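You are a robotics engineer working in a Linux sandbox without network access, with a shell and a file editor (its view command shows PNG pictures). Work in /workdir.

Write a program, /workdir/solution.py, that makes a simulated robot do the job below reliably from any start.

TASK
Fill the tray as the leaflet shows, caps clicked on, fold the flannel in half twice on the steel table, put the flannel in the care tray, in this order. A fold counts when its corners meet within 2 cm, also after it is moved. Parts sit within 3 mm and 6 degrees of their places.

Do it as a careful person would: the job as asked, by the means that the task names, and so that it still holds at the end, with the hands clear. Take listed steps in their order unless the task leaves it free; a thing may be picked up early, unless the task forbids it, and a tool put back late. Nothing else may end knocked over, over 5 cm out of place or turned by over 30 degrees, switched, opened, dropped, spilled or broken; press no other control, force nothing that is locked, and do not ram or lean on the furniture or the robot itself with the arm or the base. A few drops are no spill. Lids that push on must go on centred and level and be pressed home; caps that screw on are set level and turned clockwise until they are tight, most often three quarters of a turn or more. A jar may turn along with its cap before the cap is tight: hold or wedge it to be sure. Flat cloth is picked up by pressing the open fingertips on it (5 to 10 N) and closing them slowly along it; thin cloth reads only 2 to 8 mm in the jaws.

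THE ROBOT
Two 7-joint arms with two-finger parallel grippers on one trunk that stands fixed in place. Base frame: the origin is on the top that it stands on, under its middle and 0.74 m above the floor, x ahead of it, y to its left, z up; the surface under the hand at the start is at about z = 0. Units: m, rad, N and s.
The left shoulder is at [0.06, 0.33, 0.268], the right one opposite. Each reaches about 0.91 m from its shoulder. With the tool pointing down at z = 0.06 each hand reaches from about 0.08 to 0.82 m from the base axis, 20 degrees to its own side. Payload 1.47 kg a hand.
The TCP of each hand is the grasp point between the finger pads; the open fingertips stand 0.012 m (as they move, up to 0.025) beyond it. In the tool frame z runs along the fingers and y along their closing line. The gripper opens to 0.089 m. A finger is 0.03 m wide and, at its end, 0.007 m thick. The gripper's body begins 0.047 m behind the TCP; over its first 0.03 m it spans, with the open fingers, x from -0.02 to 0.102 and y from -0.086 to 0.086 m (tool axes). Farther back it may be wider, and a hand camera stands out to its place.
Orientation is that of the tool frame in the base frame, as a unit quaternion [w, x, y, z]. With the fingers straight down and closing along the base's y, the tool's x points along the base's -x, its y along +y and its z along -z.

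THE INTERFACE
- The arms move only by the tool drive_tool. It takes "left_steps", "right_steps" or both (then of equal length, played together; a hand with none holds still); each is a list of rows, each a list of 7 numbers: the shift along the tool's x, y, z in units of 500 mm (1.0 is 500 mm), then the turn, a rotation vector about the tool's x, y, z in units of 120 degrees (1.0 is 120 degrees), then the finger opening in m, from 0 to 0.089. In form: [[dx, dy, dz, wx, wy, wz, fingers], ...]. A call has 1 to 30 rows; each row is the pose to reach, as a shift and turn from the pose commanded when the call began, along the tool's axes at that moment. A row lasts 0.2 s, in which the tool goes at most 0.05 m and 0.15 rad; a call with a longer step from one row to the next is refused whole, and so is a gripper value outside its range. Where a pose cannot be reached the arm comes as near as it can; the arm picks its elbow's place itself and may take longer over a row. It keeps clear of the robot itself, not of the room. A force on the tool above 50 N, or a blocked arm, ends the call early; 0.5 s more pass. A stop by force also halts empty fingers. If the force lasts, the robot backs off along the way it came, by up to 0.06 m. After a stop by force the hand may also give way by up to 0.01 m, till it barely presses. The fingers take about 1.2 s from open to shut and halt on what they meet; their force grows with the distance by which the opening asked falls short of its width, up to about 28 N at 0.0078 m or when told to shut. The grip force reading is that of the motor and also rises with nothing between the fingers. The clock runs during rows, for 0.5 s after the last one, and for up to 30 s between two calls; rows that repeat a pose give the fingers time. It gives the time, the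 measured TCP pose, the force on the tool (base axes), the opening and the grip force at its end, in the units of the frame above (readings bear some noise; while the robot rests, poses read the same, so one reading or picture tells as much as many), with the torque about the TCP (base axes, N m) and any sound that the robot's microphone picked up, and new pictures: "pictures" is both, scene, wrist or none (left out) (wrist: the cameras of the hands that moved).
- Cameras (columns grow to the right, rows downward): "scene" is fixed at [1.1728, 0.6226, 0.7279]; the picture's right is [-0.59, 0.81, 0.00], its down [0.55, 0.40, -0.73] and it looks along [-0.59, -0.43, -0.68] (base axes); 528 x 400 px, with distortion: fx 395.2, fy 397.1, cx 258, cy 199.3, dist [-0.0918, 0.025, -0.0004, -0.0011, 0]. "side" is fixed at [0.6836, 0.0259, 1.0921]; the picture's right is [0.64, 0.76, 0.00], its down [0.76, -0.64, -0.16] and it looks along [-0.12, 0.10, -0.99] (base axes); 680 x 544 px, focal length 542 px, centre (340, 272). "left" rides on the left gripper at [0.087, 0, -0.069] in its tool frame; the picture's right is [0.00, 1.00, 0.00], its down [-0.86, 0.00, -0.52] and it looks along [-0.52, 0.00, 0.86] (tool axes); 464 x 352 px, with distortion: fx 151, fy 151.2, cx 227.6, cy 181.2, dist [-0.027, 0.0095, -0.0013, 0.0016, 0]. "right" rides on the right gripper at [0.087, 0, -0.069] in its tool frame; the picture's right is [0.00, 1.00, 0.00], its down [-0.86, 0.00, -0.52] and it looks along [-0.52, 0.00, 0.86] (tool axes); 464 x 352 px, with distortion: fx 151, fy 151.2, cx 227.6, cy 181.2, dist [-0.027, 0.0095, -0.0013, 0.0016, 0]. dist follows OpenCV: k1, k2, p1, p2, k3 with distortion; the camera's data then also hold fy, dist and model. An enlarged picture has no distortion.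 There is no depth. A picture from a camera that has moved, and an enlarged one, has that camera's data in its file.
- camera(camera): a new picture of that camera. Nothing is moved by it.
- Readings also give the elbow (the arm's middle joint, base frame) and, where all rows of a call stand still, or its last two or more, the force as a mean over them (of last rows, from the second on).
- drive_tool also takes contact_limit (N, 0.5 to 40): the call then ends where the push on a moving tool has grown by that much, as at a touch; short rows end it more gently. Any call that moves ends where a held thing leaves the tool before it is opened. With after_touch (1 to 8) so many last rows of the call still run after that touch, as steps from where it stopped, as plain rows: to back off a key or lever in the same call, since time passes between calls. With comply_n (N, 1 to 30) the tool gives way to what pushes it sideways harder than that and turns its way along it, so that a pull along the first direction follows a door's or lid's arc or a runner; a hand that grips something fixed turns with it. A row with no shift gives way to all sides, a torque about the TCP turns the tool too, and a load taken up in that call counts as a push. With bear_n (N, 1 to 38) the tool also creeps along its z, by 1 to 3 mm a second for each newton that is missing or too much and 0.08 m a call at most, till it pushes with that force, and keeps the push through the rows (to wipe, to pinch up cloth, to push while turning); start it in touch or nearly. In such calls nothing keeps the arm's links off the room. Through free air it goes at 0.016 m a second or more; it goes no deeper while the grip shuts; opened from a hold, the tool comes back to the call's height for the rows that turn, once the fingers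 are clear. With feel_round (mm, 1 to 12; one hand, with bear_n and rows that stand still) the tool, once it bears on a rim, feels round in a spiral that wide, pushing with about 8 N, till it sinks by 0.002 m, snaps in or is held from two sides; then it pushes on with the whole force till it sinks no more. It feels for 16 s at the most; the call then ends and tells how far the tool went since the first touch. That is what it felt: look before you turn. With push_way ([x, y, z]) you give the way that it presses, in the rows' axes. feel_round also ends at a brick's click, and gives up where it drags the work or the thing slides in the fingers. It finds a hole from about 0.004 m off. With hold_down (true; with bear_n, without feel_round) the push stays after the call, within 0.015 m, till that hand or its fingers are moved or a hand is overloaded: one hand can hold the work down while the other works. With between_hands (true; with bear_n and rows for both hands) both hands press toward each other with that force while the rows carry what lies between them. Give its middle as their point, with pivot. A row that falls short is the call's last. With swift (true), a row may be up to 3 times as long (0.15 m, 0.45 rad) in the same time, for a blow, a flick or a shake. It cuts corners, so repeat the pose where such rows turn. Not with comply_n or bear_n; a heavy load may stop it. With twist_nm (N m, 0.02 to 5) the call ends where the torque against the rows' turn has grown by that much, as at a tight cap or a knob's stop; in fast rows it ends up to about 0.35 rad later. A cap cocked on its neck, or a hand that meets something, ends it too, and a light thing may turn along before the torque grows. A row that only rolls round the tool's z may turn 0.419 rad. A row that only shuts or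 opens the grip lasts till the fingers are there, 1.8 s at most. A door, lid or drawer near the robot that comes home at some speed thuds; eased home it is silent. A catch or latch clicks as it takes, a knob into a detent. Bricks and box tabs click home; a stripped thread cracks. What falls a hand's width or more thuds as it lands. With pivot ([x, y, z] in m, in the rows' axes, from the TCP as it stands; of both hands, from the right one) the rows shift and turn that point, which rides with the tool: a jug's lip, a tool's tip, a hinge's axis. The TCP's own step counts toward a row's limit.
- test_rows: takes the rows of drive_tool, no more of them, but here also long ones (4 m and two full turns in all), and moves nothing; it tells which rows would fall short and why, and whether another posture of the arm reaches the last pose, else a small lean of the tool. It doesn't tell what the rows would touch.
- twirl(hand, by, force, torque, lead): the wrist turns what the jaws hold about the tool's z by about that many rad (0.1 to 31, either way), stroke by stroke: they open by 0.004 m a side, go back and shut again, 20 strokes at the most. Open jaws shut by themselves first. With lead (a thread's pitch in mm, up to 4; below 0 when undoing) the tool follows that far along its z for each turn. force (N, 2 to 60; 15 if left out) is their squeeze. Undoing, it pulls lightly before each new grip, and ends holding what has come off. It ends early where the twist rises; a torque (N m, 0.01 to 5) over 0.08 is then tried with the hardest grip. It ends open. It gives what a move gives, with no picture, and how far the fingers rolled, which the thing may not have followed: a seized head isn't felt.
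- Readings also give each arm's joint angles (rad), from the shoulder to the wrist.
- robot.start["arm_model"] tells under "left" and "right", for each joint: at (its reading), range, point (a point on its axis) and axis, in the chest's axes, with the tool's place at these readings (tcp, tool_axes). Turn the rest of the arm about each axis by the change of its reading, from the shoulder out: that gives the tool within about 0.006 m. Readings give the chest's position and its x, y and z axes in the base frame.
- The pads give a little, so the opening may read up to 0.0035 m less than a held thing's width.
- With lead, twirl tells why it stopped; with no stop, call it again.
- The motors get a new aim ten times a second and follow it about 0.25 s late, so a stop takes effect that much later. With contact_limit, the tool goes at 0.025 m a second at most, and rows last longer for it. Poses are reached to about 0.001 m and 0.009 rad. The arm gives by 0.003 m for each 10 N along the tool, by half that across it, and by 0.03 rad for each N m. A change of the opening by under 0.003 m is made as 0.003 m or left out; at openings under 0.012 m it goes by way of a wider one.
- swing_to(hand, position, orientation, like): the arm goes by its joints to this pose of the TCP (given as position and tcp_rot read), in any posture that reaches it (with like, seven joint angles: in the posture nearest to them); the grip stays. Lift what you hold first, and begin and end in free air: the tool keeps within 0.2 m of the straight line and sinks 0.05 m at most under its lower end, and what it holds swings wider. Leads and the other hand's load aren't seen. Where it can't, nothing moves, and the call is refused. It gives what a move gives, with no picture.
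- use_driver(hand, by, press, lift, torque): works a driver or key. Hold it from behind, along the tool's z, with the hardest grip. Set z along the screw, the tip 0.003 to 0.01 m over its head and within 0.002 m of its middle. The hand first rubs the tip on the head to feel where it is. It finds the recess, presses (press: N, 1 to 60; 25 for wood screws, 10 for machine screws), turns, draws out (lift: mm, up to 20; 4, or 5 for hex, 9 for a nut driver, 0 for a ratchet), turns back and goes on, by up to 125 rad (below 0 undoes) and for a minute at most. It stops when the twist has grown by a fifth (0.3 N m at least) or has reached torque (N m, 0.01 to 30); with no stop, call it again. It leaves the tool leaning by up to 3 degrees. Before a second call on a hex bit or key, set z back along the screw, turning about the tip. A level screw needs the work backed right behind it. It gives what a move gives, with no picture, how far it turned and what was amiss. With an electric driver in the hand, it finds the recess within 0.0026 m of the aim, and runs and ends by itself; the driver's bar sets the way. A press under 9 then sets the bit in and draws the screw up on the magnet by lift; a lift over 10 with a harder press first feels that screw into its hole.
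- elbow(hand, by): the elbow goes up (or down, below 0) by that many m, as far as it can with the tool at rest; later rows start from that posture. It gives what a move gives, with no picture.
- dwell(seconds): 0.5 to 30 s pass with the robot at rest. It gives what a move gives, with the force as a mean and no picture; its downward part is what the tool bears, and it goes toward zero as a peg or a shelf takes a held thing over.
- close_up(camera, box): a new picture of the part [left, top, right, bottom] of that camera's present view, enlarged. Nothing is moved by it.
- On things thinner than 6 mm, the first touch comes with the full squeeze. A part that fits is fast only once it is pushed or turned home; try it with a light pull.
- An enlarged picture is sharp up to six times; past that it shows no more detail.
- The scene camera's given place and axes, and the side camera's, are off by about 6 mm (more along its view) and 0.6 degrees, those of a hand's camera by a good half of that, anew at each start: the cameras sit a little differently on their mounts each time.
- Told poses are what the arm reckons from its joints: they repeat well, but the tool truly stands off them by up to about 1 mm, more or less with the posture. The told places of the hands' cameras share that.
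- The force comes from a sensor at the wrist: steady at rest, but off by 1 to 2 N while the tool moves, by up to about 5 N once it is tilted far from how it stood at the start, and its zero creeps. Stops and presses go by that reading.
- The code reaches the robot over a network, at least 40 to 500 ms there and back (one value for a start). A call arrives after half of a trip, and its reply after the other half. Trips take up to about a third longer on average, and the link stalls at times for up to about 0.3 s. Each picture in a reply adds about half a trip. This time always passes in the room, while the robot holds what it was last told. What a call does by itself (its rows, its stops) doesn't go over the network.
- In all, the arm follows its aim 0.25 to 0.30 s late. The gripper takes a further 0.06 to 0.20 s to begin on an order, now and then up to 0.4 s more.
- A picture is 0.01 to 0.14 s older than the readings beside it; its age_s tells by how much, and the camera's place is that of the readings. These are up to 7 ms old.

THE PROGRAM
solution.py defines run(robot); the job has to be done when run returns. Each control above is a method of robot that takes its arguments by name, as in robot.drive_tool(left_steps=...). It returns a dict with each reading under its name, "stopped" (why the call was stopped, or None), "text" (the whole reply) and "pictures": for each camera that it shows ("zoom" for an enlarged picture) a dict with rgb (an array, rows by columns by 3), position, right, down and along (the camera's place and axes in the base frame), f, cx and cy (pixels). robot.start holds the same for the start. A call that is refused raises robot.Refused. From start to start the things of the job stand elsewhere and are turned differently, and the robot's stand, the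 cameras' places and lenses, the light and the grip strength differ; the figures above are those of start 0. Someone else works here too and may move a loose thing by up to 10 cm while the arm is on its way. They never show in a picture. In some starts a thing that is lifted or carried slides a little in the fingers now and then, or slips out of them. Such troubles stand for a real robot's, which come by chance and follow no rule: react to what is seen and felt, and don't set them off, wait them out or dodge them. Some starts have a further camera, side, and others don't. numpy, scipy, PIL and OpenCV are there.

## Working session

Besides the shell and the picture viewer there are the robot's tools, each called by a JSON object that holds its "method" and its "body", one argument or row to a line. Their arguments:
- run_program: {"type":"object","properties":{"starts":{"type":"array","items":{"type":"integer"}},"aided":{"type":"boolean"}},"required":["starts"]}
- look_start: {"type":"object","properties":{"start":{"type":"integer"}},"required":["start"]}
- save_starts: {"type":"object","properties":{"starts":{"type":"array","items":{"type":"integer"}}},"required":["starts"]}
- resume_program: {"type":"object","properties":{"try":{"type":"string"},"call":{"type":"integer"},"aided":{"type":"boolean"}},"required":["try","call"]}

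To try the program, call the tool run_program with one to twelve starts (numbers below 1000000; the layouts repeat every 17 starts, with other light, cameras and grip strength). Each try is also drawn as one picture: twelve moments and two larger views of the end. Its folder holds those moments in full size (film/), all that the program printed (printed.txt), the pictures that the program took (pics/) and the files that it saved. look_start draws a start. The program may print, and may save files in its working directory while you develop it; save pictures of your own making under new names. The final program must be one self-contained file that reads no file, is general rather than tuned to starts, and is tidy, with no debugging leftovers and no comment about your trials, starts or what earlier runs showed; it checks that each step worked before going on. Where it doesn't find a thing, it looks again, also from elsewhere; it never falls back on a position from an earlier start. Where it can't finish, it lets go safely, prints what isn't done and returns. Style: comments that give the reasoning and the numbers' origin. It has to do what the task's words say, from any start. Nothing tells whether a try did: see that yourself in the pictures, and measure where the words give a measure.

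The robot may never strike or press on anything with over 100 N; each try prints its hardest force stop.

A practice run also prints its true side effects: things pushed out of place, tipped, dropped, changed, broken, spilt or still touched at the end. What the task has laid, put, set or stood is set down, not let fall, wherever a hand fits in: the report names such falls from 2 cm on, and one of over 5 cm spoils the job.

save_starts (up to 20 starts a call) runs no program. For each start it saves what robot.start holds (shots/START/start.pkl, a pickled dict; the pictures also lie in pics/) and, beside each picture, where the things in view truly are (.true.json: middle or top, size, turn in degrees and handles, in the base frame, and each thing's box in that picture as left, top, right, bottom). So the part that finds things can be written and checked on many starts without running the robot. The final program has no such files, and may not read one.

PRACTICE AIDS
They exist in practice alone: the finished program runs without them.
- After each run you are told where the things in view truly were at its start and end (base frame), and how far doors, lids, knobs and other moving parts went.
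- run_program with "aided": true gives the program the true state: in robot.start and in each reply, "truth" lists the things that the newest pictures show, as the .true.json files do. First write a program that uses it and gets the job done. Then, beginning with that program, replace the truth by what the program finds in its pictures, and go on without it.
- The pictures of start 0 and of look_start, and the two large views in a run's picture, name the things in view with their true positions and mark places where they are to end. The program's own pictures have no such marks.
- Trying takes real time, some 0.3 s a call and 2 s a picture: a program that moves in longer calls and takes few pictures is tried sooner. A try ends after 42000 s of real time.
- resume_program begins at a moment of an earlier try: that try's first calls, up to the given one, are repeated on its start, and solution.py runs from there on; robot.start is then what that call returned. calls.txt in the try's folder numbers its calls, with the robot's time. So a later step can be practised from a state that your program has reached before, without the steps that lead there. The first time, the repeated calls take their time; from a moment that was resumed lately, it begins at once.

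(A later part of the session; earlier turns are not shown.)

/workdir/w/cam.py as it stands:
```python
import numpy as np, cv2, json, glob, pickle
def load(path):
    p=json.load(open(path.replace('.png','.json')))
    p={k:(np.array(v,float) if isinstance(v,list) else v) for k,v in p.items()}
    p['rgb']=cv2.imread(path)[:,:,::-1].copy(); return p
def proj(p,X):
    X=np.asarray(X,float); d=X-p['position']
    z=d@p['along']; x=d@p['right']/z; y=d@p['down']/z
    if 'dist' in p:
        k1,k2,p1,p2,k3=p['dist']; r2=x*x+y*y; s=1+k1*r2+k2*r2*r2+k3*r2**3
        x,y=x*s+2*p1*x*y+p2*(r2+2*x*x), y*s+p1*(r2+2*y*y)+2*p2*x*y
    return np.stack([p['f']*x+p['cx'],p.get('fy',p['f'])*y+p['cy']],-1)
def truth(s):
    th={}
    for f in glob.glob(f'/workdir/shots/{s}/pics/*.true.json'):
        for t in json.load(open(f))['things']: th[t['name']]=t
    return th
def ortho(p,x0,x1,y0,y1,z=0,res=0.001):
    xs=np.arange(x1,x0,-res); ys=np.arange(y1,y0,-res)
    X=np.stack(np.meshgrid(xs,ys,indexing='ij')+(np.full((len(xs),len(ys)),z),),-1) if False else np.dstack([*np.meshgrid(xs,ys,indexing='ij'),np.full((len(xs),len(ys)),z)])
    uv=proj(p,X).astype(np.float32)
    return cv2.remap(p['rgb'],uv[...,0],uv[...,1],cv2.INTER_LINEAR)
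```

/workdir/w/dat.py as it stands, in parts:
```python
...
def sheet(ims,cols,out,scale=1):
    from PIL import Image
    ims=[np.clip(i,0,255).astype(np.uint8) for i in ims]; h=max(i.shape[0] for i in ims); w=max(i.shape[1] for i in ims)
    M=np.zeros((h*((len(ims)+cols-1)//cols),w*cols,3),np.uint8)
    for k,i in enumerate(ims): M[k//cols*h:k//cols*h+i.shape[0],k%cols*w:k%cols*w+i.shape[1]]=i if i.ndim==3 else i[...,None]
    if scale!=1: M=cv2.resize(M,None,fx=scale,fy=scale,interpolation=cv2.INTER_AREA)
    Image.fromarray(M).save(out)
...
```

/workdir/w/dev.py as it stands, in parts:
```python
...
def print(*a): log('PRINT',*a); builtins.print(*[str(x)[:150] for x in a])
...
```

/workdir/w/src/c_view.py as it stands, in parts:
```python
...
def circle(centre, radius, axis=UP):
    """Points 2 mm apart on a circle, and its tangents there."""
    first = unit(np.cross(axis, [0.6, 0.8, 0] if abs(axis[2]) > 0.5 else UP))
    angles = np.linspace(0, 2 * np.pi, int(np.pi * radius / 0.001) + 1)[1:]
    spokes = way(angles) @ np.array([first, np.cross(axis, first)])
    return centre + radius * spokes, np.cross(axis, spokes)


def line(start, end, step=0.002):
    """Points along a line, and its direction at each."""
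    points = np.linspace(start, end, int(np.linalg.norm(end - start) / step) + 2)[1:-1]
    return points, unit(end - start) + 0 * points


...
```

View /tmp/a.png

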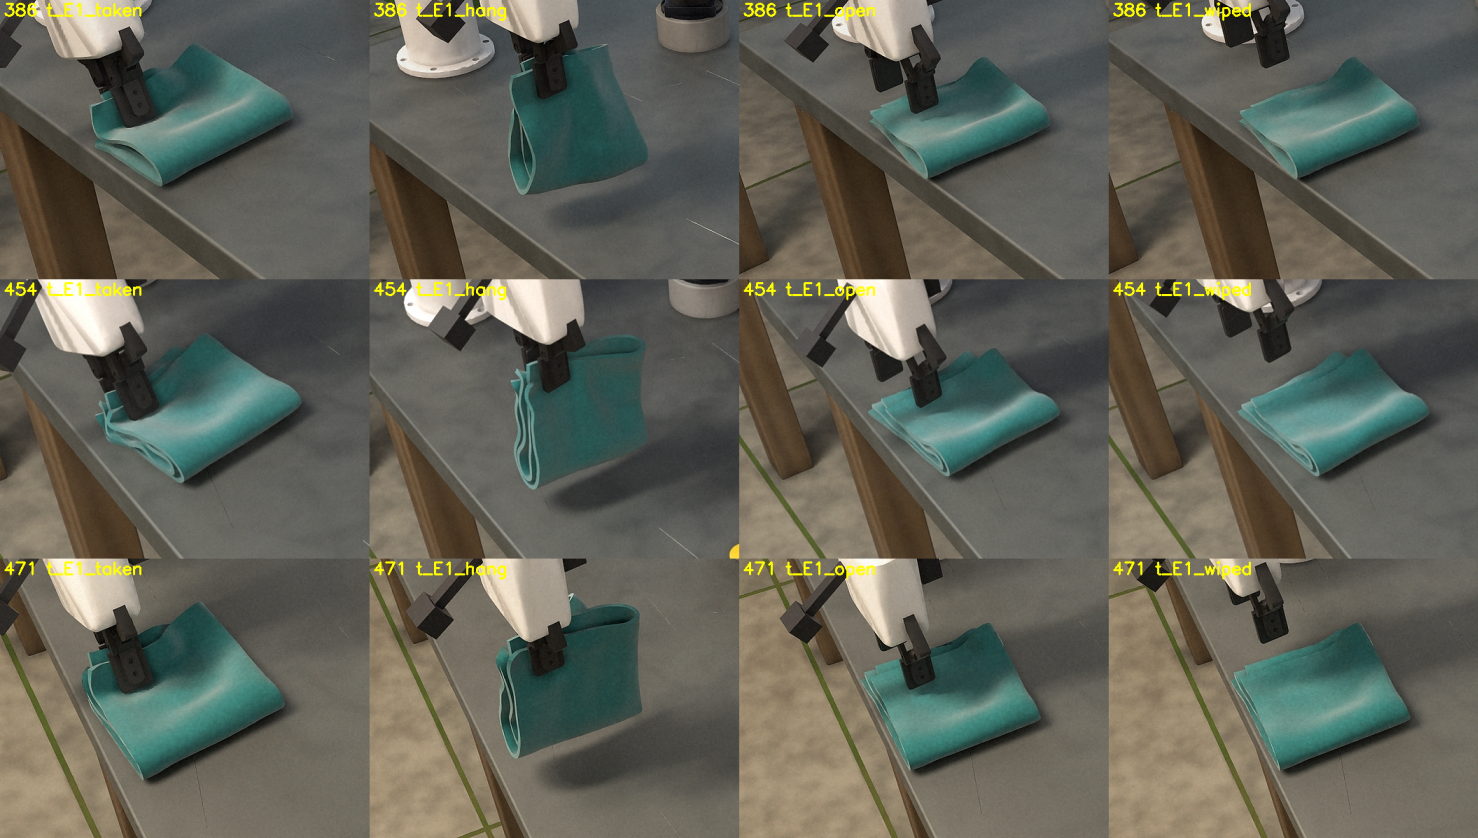

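```bash
cd /workdir/w; cat > plan.py <<'E'
import numpy as np, cv2, pickle,glob
from cam import truth
def full(k):
    T=truth(k)
    if 'care tray' not in T:
        for f in glob.glob('/workdir/runs/01*_start*/data.pkl'):
            if int(f.split('start')[1].split('/')[0])%17==k:
                T={**pickle.load(open(f,'rb'))[3]['truth'],**T}; break
    return T
if __name__=='__main__':
  ims=[]
  for k in range(17):
    T=full(k); y=np.radians(T['steel table']['yaw']); U=np.array([np.cos(y),np.sin(y)]); V=np.array([-U[1],U[0]]); o=V*(np.array(T['steel table']['top'][:2])@V-.375)
    own=lambda p:np.array([(np.array(p[:2])-o)@U,(np.array(p[:2])-o)@V])
    im=np.full((400,600,3),255,np.uint8); P=lambda q:(int((q[0]+.3)*440),int(380-q[1]*440))
    for g in np.arange(0,1.01,.1): cv2.line(im,P([g,0]),P([g,.7]),(225,225,225),1)
    for g in np.arange(.1,.71,.1): cv2.line(im,P([0,g]),P([1,g]),(225,225,225),1)
    cv2.line(im,P([-.3,0]),P([1.1,0]),(0,0,0),1)
    if 'care tray' not in T: continue
    t=T['care tray']; a=np.radians(t['yaw'])-y; R=np.array([[np.cos(a),-np.sin(a)],[np.sin(a),np.cos(a)]]); c=own(t['centre'])
    S=np.array([[-1,-1],[1,-1],[1,1],[-1,1]])
    cv2.polylines(im,[np.array([P(c+R@(s*[.125,.1375])) for s in S])],1,(0,140,0),2); cv2.line(im,P(c+R@[-.1,-.109]),P(c+R@[.1,-.109]),(0,0,255),8)
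    L=T['leaflet']; b=np.radians(L['yaw'])-y; R2=np.array([[np.cos(b),-np.sin(b)],[np.sin(b),np.cos(b)]]); cv2.polylines(im,[np.array([P(own(L['centre'])+R2@(s*[.21,.0965])) for s in S])],1,(200,0,200),1)
    for p in([.06,.33],[.06,-.33],[0,0]): cv2.circle(im,P(own(p)),int(.06*440),(0,0,0),2)
    cv2.polylines(im,[np.array([P(own(q)) for q in T['flannel']['own_corners']])],1,(0,180,180),2)
    for n,t2 in T.items():
        if 'centre' in t2 and n not in('care tray','leaflet','flannel'): cv2.circle(im,P(own(t2['centre'])),6,(255,100,0),1)
    cv2.putText(im,str(k),(5,30),0,1,(0,0,0),2); ims.append(im)
    print(k,'tray',c.round(3),round(np.degrees(a)),'mast',own([0,0]).round(3)[1])
  from dat import sheet
  sheet(ims,4,'/tmp/a.png',.65)
E
python3 plan.py
```

```text
0 tray [0.6   0.277] 0 mast 0.43
1 tray [0.587 0.286] -187 mast 0.43
2 tray [0.492 0.266] 99 mast 0.43
3 tray [0.6   0.277] 0 mast 0.43
4 tray [0.55  0.278] 0 mast 0.48
5 tray [0.569 0.285] 90 mast 0.43
6 tray [0.55  0.278] 0 mast 0.48
7 tray [0.6   0.277] 0 mast 0.43
8 tray [0.6   0.277] 0 mast 0.43
9 tray [0.6   0.277] 0 mast 0.38
10 tray [0.6   0.277] 0 mast 0.38
11 tray [0.6   0.277] 0 mast 0.43
12 tray [0.6   0.277] 0 mast 0.43
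13 tray [0.498 0.27 ] -187 mast 0.48
14 tray [0.55  0.278] 0 mast 0.48
15 tray [0.501 0.283] 7 mast 0.43
16 tray [0.6   0.277] 0 mast 0.43
```

View /tmp/a.png

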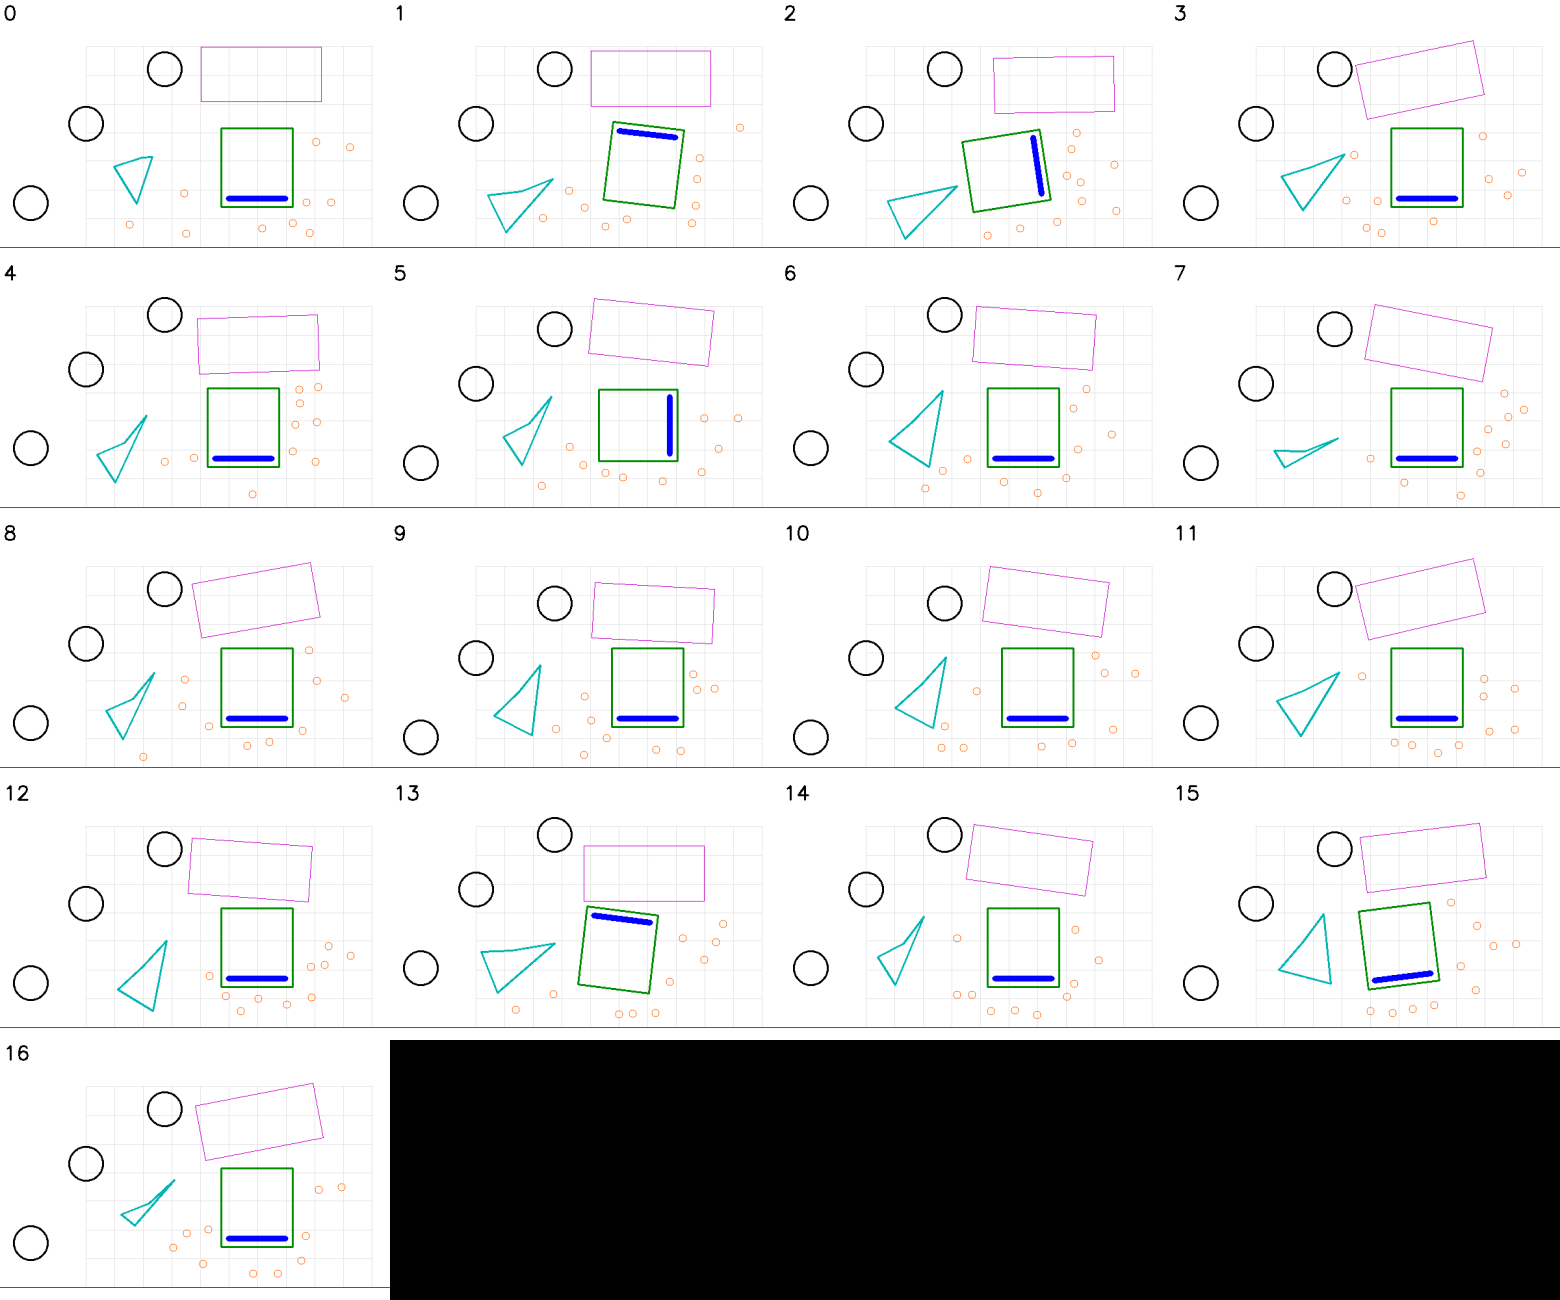

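```bash
cd /workdir/w; cat d11.py dat.py; python3 - <<'E'
import pickle,cv2,numpy as np
from dat import sheet
from cam import proj
ims=[]
for s in (369,386,403,437,454,471,505,539):
    D=pickle.load(open(f'/workdir/runs/015_start{s}/data.pkl','rb'))
    d=[d for d in D if d['truth']['flannel']['lies_open']<.32 and d['n']>60][0]
    p={k:(np.array(v) if isinstance(v,list) else v) for k,v in d['pic'].items() if v is not None}; im=cv2.imdecode(p['rgb'],1)
    c=proj(p,d['truth']['flannel']['own_corners']); m=c.mean(0).astype(int); x0,y0=max(m[0]-120,0),max(m[1]-70,0)
    im=cv2.resize(np.pad(im,((0,200),(0,200),(0,0)))[y0:y0+170,x0:x0+200],None,fx=2.4,fy=2.4,interpolation=cv2.INTER_CUBIC)
    for q in c: cv2.circle(im,tuple(((q-[x0,y0]+.5)*2.4).astype(int).tolist()),2,(255,0,0),-1)
    ims.append(im)
print(p['rgb'].shape,p['f'])
sheet(ims,4,'/tmp/a.png',.85)
E
cd ..; grep -A3 -h "MOVE E1" runs/015_start*/log.txt | grep took
```

```text
from dat import *
g=lib(); globals().update({k:v for k,v in g.items() if k!='__name__'})
def L(s,run='011'): return pickle.load(open(f'/workdir/runs/{run}_start{s}/data.pkl','rb'))
def V(d): return View(dict(d['pic'],rgb=cv2.imdecode(d['pic']['rgb'],1)),d['tool'],d['mount'])
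def ttray(d): t=d['truth']['care tray']; return Tray(np.array(t['centre'][:2]),rad(t['yaw']))
def draw(im,v,pts,c=(255,0,255)):
    for u in v.project(pts): cv2.circle(im,tuple(np.clip(u,-99,999).astype(int)),0,c,-1)
    return im
import pickle,cv2,numpy as np,sys,glob
sys.path.insert(0,'/workdir/w')
def lib(*extra):
    src=''.join(open(f).read() for f in sorted(glob.glob('/workdir/w/src/*.py')) if not extra or f.split('/')[-1][0] in extra[0]); g={'__name__':'__main__'}; exec(compile(src,'lib','exec'),g); return g
def load(s,run='010'):
    D=pickle.load(open(f'/workdir/runs/{run}_start{s}/data.pkl','rb'))
    for d in D: d['pic']['rgb']=cv2.imdecode(d['pic']['rgb'],1)
    return D
def mount(s,run='010'):
    l=[l for l in open(f'/workdir/runs/{run}_start{s}/log.txt') if l.startswith('mount')][0]; return np.array(l.split('[')[1].split(']')[0].split(),float)
def sheet(ims,cols,out,scale=1):
    from PIL import Image
    ims=[np.clip(i,0,255).astype(np.uint8) for i in ims]; h=max(i.shape[0] for i in ims); w=max(i.shape[1] for i in ims)
    M=np.zeros((h*((len(ims)+cols-1)//cols),w*cols,3),np.uint8)
    for k,i in enumerate(ims): M[k//cols*h:k//cols*h+i.shape[0],k%cols*w:k%cols*w+i.shape[1]]=i if i.ndim==3 else i[...,None]
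    if scale!=1: M=cv2.resize(M,None,fx=scale,fy=scale,interpolation=cv2.INTER_AREA)
    Image.fromarray(M).save(out)
STARTS=[102,103,104,105,106,107,109,111,113,114,115,117]
COL={'antiseptic spray bottle':'orange','mouth drops bottle':'blue','wound gel jar':'white','wound powder shaker':'yellow','swab tube':'red'}
NAME={(c,'bottle'):n for n,c in COL.items()}; NAME.update({(c,'cap'):c+' cap' for c in COL.values()}); KEY={n:k for k,n in NAME.items()}
np.set_printoptions(precision=2,suppress=True,linewidth=200)
(237211,) 258.7
[106 193]   took [(0.0104, 11, 8.3)]
[124 242]   took [(0.012, 9, 9.1)]
[84 162]   took [(0.014, 8, 8.0)]
[102 204]   took [(0.0168, 9, 8.1)]
[82 157]   took [(0.0137, 11, 10.2)]
[142 302]   took [(0.0112, 9, 8.2)]
```

View /tmp/a.png

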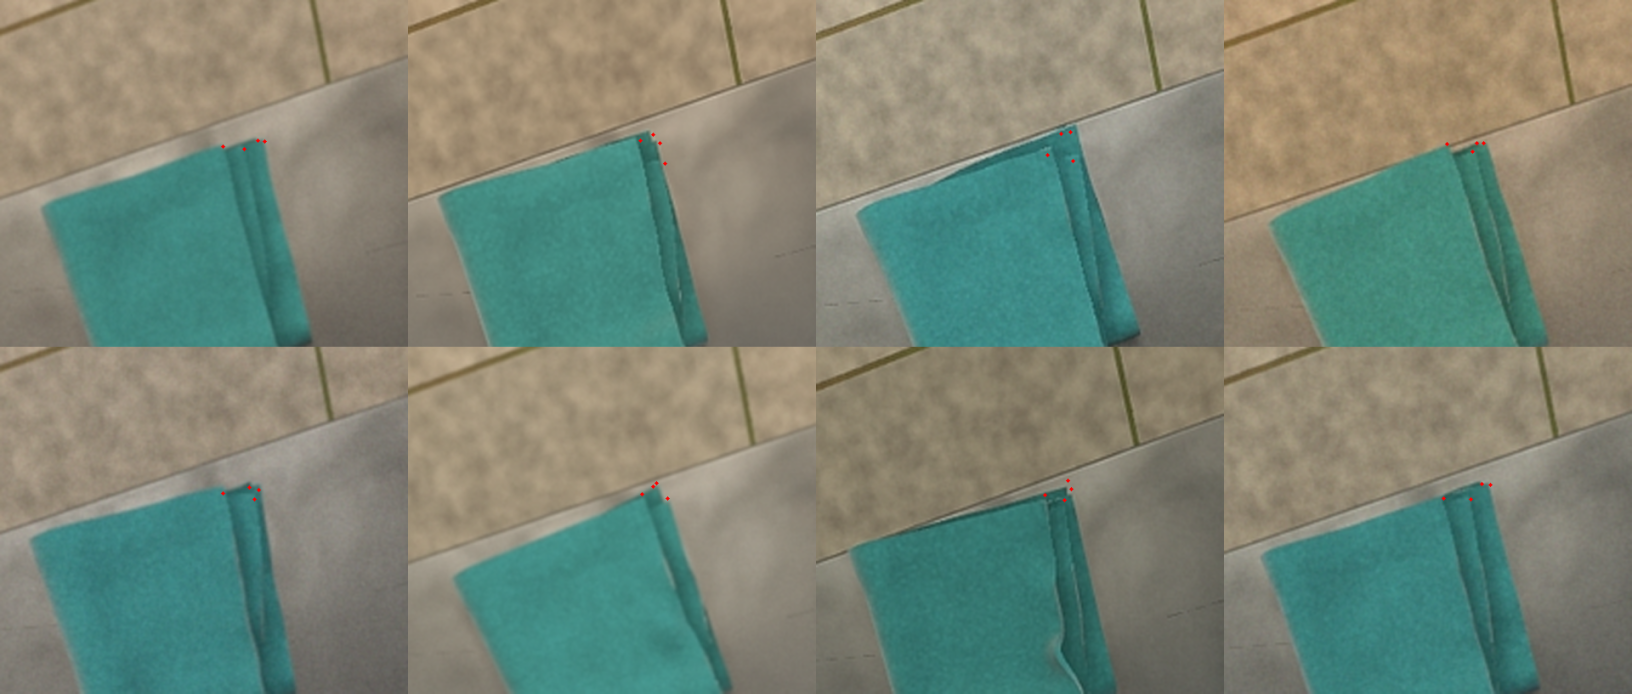

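```bash
cd /workdir; cat w/src/d_things.py w/src/e_scout.py
```

```text
# ---------------------------------------------------------------- the things on the table


@dataclass(frozen=True, eq=False)
class Part:
    """A bottle or a cap.  base is the middle of the end that is meant to be down."""
    colour: str
    kind: str
    base: np.ndarray = field(default_factory=lambda: np.zeros(3))
    axis: np.ndarray = field(default_factory=lambda: UP)

    def __str__(self):
        return f"{self.colour} {self.kind}"

    @property
    def radius(self):
        return SIZES[self.colour][0 if self.kind == "bottle" else 4]

    @property
    def height(self):
        return SIZES[self.colour][1 if self.kind == "bottle" else 5]

    @property
    def top(self):
        return self.base + self.height * self.axis

    @property
    def middle(self):
        return self.base + self.height / 2 * self.axis

    @property
    def upright(self):
        return self.axis[2] > np.cos(rad(20))

    @cached_property
    def rims(self):
        """Radius and height of each circle that shows as an edge, from the base up."""
        r, high, (neck, shoulder) = self.radius, self.height, SIZES[self.colour][2:4]
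        if self.kind == "cap":
            return np.array([(neck + 0.0006, 0), (r, 0.0014), (r - 0.0002, high - 0.0002)])
        band = [] if self.colour == "white" else [(r, shoulder - 0.0266), (r, shoulder - 0.0066)]
        return np.array([(r, 0.001), *band, (r, shoulder - 0.0008), (neck, shoulder - 0.0003),
                         (neck, high - 0.0014), (neck - 0.0012, high - 0.0002)])

    def own(self, points):
        """How far the points lie out from its axis, and up along it."""
        along = (points - self.base) @ self.axis
        return np.linalg.norm(points - self.base - along[..., None] * self.axis, axis=-1), along

    def holds(self, points):
        out, along = self.own(points)
        return out < np.interp(along + 0.0002, self.rims[:, 1], self.rims[:, 0], 0, 0) - 0.0003

    def distance(self, points):
        out, along = self.own(points)
        return np.maximum(out - self.radius, np.abs(along - self.height / 2) - self.height / 2)

    def overlaps(self, other):
        core = np.linspace(self.base, self.top, 7)[1:-1]
        return other.distance(core).min() < 0.004

    def sight(self, view, screens=()):
        """Its rims and side lines that show in a view, past itself and the screens."""
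        lines = [circle(self.base + z * self.axis, r, self.axis) for r, z in self.rims]
        toward = np.cross(self.axis, np.cross(view.eye - self.base, self.axis))
        for (r, low), (upper, high) in zip(self.rims, self.rims[1:]):
            grazing = r / max(np.linalg.norm(toward), 1e-6)
            if abs(r - upper) < 0.0005 and grazing < 1:
                for side in (-1, 1):
                    spoke = grazing * unit(toward) + side * np.sqrt(1 - grazing ** 2) * np.cross(self.axis, unit(toward))
                    lines.append(line(*(self.base + r * spoke + z * self.axis for z in (low, high))))
        return sight(view, joined(lines), [self, *screens])

    def moved(self, shift, turn=np.zeros(3)):
        axis = Rotation.from_rotvec(turn).apply(self.axis)
        return replace(self, base=self.middle + shift - self.height / 2 * axis, axis=axis)

    def flipped(self):
        return replace(self, base=self.top, axis=-self.axis)

    def fitted(self, views, reach, screens=(), shifts=FLAT, turns=(), finest=0.0):
        """The match of every outline point, and itself as laid on the edges in these views."""
        shift, turn, match = fit([self.sight(view, screens) for view in views], reach, shifts, turns,
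                                 self.middle, max(self.height / 2, 0.02), finest)
        return match, self.moved(shift, turn)

    def slid(self, view, reach, screens, axes):
        """The mean match, and itself as it is seen to have slid and tipped between pads with these axes."""
        options = []
        for tilt in span(rad(24), rad(4)):
            _, guess = self.moved(0, tilt * axes[:, 1]).fitted([view], reach, screens, axes.T[::2])
            match, guess = guess.fitted([view], 0.001, screens, axes.T)
            # One view tells tilt and depth poorly, so a big change has to match clearly better.
            trust = 1 - 0.3 * abs(tilt) - np.linalg.norm(guess.middle - self.middle) / 0.1
            options.append((trust * match.mean(), match.mean(), guess))
        return best(options)[1:]

    def tint(self, views, screens=()):
        """How much of what should show in its colour does."""
        r, (neck, shoulder) = self.radius, SIZES[self.colour][2:4]
        bands = ([(r, 0.008), (r, 0.02), ((r + neck) / 2, shoulder)] if self.kind == "bottle"
                 else [(r, self.height / 2), (0.6 * r, self.height)])
        skin = joined([circle(self.base + z * self.axis, radius, self.axis) for radius, z in bands])
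        shown = [sight(view, skin, [self, *screens])[1][0] for view in views]
        values = [view.sample(view.colours[self.colour], points) for view, points in zip(views, shown) if len(points)]
        return np.concatenate(values).mean() if values else 0.0


@dataclass
class Frame:
    """A place on the table with a heading."""
    xy: np.ndarray
    yaw: float

    def to_base(self, points):
        points = np.array(points, float)
        points[..., :2] = self.xy + points[..., :1] * way(self.yaw) + points[..., 1:2] * across(way(self.yaw))
        return points

    def to_own(self, points):
        points = np.array(points, float)
        points[..., :2] = (points[..., :2] - self.xy) @ np.array([way(self.yaw), across(way(self.yaw))]).T
        return points

    def fitted(self, sights, reach, lever, finest=0.0):
        """The mean match, and itself as shifted and turned till the outlines lie on the edges."""
        shift, turn, match = fit(sights, reach, FLAT, [UP], at_height(self.xy, 0), lever, finest)
        return match.mean(), replace(self, xy=self.xy + shift[:2], yaw=self.yaw + turn[2])


class Tray(Frame):
    def socket(self, colour, z=DECK_Z):
        return self.to_base([SOCKET_X[colour], ROW_Y, z])

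    def ring(self, colour):
        return joined([circle(self.socket(colour), SIZES[colour][0] + edge) for edge in RING_EDGES])

    def outline(self):
        rims = [polygon(self.to_base(at_height(corners, DECK_Z)), 0.008)
                for corners in (SQUARE * TRAY_HALF, SQUARE * BAY_HALF + [0, BAY_Y])]
        return joined(rims + [tuple(array[::3] for array in self.ring(colour)) for colour in SOCKET_X])

    def distance(self, points):
        """The gap to its walls, or four times the gap to what is level, which may come closer."""
        own = self.to_own(points)
        outside = np.maximum(np.max(np.abs(own[..., :2]) - TRAY_HALF, -1), 4 * (own[..., 2] - DECK_Z))
        in_bay = np.minimum(np.min(BAY_HALF - np.abs(own[..., :2] - [0, BAY_Y]), -1), 4 * (own[..., 2] - FLOOR_Z))
        return np.maximum(outside, in_bay)

    def holds(self, points):
        return self.distance(points) < -0.0003


class Leaflet(Frame):
    """An A3 board that leans back on a prop; its frame is at the middle of its foot."""
    HALF, LENGTH = 0.21, 0.297
    SLOPE = unit(np.array([0, 0.134, 0.265]))

    def face(self, x, up):
        return self.to_base(np.multiply.outer(x, [1, 0, 0]) + np.multiply.outer(up, self.SLOPE))

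    def outline(self, step):
        return polygon(self.face(SQUARE[:, 0] * self.HALF, (SQUARE[:, 1] > 0) * self.LENGTH), step)

    def distance(self, points):
        own = self.to_own(points)
        nearest = self.face(np.clip(own[..., 0], -self.HALF, self.HALF), np.clip(own @ self.SLOPE, 0, self.LENGTH))
        return np.linalg.norm(points - nearest, axis=-1)


def hand_points(opening):
    """Points on the underside of the gripper and its camera, in the tool frame."""
    tip, inner = tip_length(opening), opening / 2
    # A finger is 0.007 thick at its end and thickens in two steps toward its knuckle.
    finger = np.concatenate([grid(span(0.016, 0.008), np.linspace(inner, inner + thick, 3), [z])
                             for z, thick in ((tip, 0.008), (tip - 0.012, 0.016), (tip - 0.04, 0.03))])
    return np.concatenate([finger, finger * [1, -1, 1],
                           grid(span(0.02, 0.02), span(0.086, 0.0143), [-0.047]),
                           grid(np.linspace(0.06, 0.105, 4), span(0.025, 0.0125), [-0.047]),
                           grid(np.linspace(-0.045, 0.06, 6), span(0.075, 0.025), [-0.077, -0.15]),
                           grid(span(0.045, 0.045), span(0.045, 0.045), [-0.11, -0.19, -0.23, -0.27])])


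def reachable(hand, position, axes):
    """Whether the arm has this pose with both its elbow and its wrist well bent."""
    # The wrist bends 0.247 behind the TCP and 0.076 aside; the links to it are 0.298 and 0.351 long.
    wrist = position - 0.247 * axes[:, 2] - SHOULDER[hand]
    wrist -= 0.076 * unit(wrist - (wrist @ axes[:, 2]) * axes[:, 2])
    length = np.linalg.norm(wrist)
    if not 0.135 < length < 0.625:
        return False
    # The forearm's axis lies 0.22 rad steeper than its link.
    slope = np.arcsin(wrist[2] / length) - np.arccos((length ** 2 + 0.351 ** 2 - 0.298 ** 2) / (0.702 * length)) - 0.22
    forearm = np.append(np.cos(slope) * unit(wrist[:2]), np.sin(slope))
    return forearm @ axes[:, 2] < np.cos(0.35)


# ---------------------------------------------------------------- looking about

PARTS = [Part(colour, kind) for kind in ("bottle", "cap") for colour in SOCKET_X]
FALLEN = [-UP, *at_height(way(rad(np.arange(0, 360, 20))), 0)]
SURVEY_Z = 0.357  # over the leaflet's top
# Where the camera goes for a survey (degrees and distance from the shoulder): first, and if that fails.
STATIONS = (((-50, 0.55), (-15, 0.55), (20, 0.55)), ((25, 0.4), (5, 0.7), (-20, 0.38), (-60, 0.38)))
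TILES = (0, 0, 0.625, 0.625), (0.375, 0, 1, 0.625)  # the part of a picture that the gripper leaves free


def evidence(match):
    """Outline points that match speak for a pose, and those that don't against it."""
    return np.sum(match - 0.2)


class Scout:
    """Carries the left hand's camera about and keeps the scene up to date."""

    def __init__(self, arms, eyes, scene, pilot):
        self.arms, self.eyes, self.scene, self.pilot = arms, eyes, scene, pilot
        self.shunned = []  # guesses that a close look has refuted
        self.options = []

    def station(self, xy, z, pitch=rad(18)):
        """A pose at a height with the camera over a place, or as near as the arm gets."""
        yaw, shoulder = azimuth("left", xy), SHOULDER["left"][:2]
        for distance in np.arange(max(np.linalg.norm(xy - shoulder), 0.3), 0.2, -0.02):
            axes = tool_axes(yaw, pitch)
            position = at_height(shoulder + distance * way(yaw) - (axes @ CAMERA_AT)[:2], z)
            if reachable("left", position, axes):
                break
        return np.array([*position, yaw, pitch, 0, KEEP])

    def survey(self, stations):
        views = []
        for turn, distance in stations:
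            self.pilot.travel("left", self.station(SHOULDER["left"][:2] + distance * way(rad(turn)), SURVEY_Z))
            whole = self.eyes.whole()
            views += [whole, *(self.eyes.enlarged(np.tile(whole.size, 2) * tile) for tile in TILES)]
        return views

    def take_stock(self):
        """Find everything for the first time."""
        scene, views = self.scene, []
        for stations in STATIONS:
            views += self.survey(stations)
            scene.find_table(views[::3])
            if scene.find_leaflet(views[::3]) and scene.find_tray(views):
                break
        else:
            raise Trouble("the leaflet or the tray is not to be seen")
        self.calibrate()
        for view in views:
            view.set_mount(self.eyes.mount)
        self.sort_out(views)

    def calibrate(self):
        """Find how the camera sits on its mount: seen from all sides, the rings must stay where they are."""
        tray, seen = self.scene.tray, []
        middle = tray.socket("white")
        for z, turn in ((0.24, -90), (0.24, 30), (0.24, 150), (0.145, 90), (0.145, -30), (0.145, -150)):
            self.pilot.travel("left", [*middle[:2], z, azimuth("left", middle) + rad(turn), 0, 0, WIDE])
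            view = self.eyes.close([tray.socket(colour) for colour in SOCKET_X], 0.03)
            _, rough = tray.fitted([sight(view, tray.outline())], 0.015, 0.15)
            for colour in SOCKET_X:
                shift, _, match = fit([sight(view, rough.ring(colour))], 0.003)
                if match.sum() > 0.35 * len(rough.ring(colour)[0]):
                    seen.append((view, colour, view.project(rough.socket(colour) + shift)))
        if len(seen) < 15:
            raise Trouble("the tray's rings are not to be seen")

        def misses(guess):
            # The mount is off by about 3.5 mm and 0.35 degrees; a ring is found within 0.3 mm.
            rows = [guess[:3] / 0.0035, guess[3:6] / 0.006]
            for view, colour, where in seen:
                view.set_mount(guess[:6])
                rows.append((view.project(Tray(guess[6:8], guess[8]).socket(colour)) - where) * view.pixel(middle) / 0.0003)
            return np.concatenate(rows)

        found = least_squares(misses, np.r_[np.zeros(6), tray.xy, tray.yaw], loss="soft_l1", x_scale=0.001).x
        self.eyes.mount, self.scene.tray = found[:6], Tray(found[6:8], found[8])

    def sort_out(self, views):
        """Find the flannel and the loose parts; what doesn't clearly stand may have fallen over."""
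        scene = self.scene
        scene.find_cloth(views)
        scene.loose, self.shunned = {}, []
        wanted = [part for part in PARTS if str(part) not in map(str, scene.placed)]
        self.options = [option for part in wanted for option in scene.guesses(part, views, [UP])]
        scene.assign(self.options, 0.3, [])
        self.options += [option for part in wanted if str(part) not in scene.loose
                         for option in scene.guesses(part, views, [UP, *FALLEN])]
        scene.assign(self.options, 0.12, [])

    def find_tray(self):
        for stations in STATIONS:
            views = self.survey(stations)
            if self.scene.find_tray(views):
                return views
        raise Trouble("the tray is not to be seen")

    def follow_tray(self, view, screens=()):
        """Keep up with the tray, which creeps when it is pressed; tells whether it is still about there."""
        scene = self.scene
        screens = [*scene.others(), *screens]
        for reach in (0.007, 0.015):
            sights = [scene.seat(part).sight(view, [scene.tray, *screens]) for part in scene.placed]
            match, tray = scene.tray.fitted([sight(view, scene.tray.outline(), screens), *sights], reach, 0.2)
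            if match > 0.3:
                scene.tray = tray
                return True
            view = self.eyes.close(at_height(scene.tray.xy, DECK_Z), 0.18)
        return False

    def recognise(self, guesses, views, reach, shifts=FLAT, turns=()):
        """A part as these close views show it near one of the guesses, or None."""
        screens = [self.scene.tray, *self.scene.others(*guesses)]
        options = []
        for guess in guesses:
            _, guess = guess.fitted(views, reach, screens, shifts, turns)
            match, guess = guess.fitted(views, 0.002, screens, shifts, turns)
            options.append((evidence(match), match.mean(), guess))
        _, match, guess = best(options)
        return guess if match > 0.27 and guess.tint(views, screens) > 0.3 else None

    def inspect(self, part):
        """Look at a guess from three sides, and find how the part stands or lies there."""
        views = []
        for turn in (-120, 0, 120):
            xy = part.middle[:2] + 0.09 * way(azimuth("left", part.middle) + rad(turn))
            pose = self.station(xy, TRAVEL_Z + 0.01)
            if self.scene.room(pose[:3] + hand_points(WIDE) @ tool_axes(*pose[3:6]).T, [], False) > 0:
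                self.pilot.travel("left", pose)
                views.append(self.eyes.close(part.middle, 0.07))
        if not views:
            return None
        fits = [replace(part, axis=axis, base=part.middle - part.height / 2 * axis).fitted(
            views, 0.024, [self.scene.tray], np.eye(3), finest=0.0015) for axis in (UP, *FALLEN)]
        guess = best((evidence(match), guess) for match, guess in fits)[1]
        tilts = np.linalg.svd(guess.axis[None])[2][1:]
        found = self.recognise([guess, guess.flipped()], views, 0.006, np.eye(3), tilts)
        return found if found and found.middle[2] > min(found.radius, found.height / 2) - 0.005 else None

    def search(self, part):
        """Make sure of a part whose place is in doubt, trying one guess after the other."""
        scene = self.scene
        for stations in (None, *STATIONS[::-1]):
            if stations:
                self.sort_out(self.survey(stations))
            for _ in range(3):
                if str(part) not in scene.loose:
                    break
                found = self.inspect(scene.loose[str(part)])
                if found:
                    scene.loose[str(part)] = found
                    return
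                self.shunned.append(scene.loose.pop(str(part)))
                scene.assign(self.options, 0.12, self.shunned)
        raise Trouble("it is not to be seen")
```

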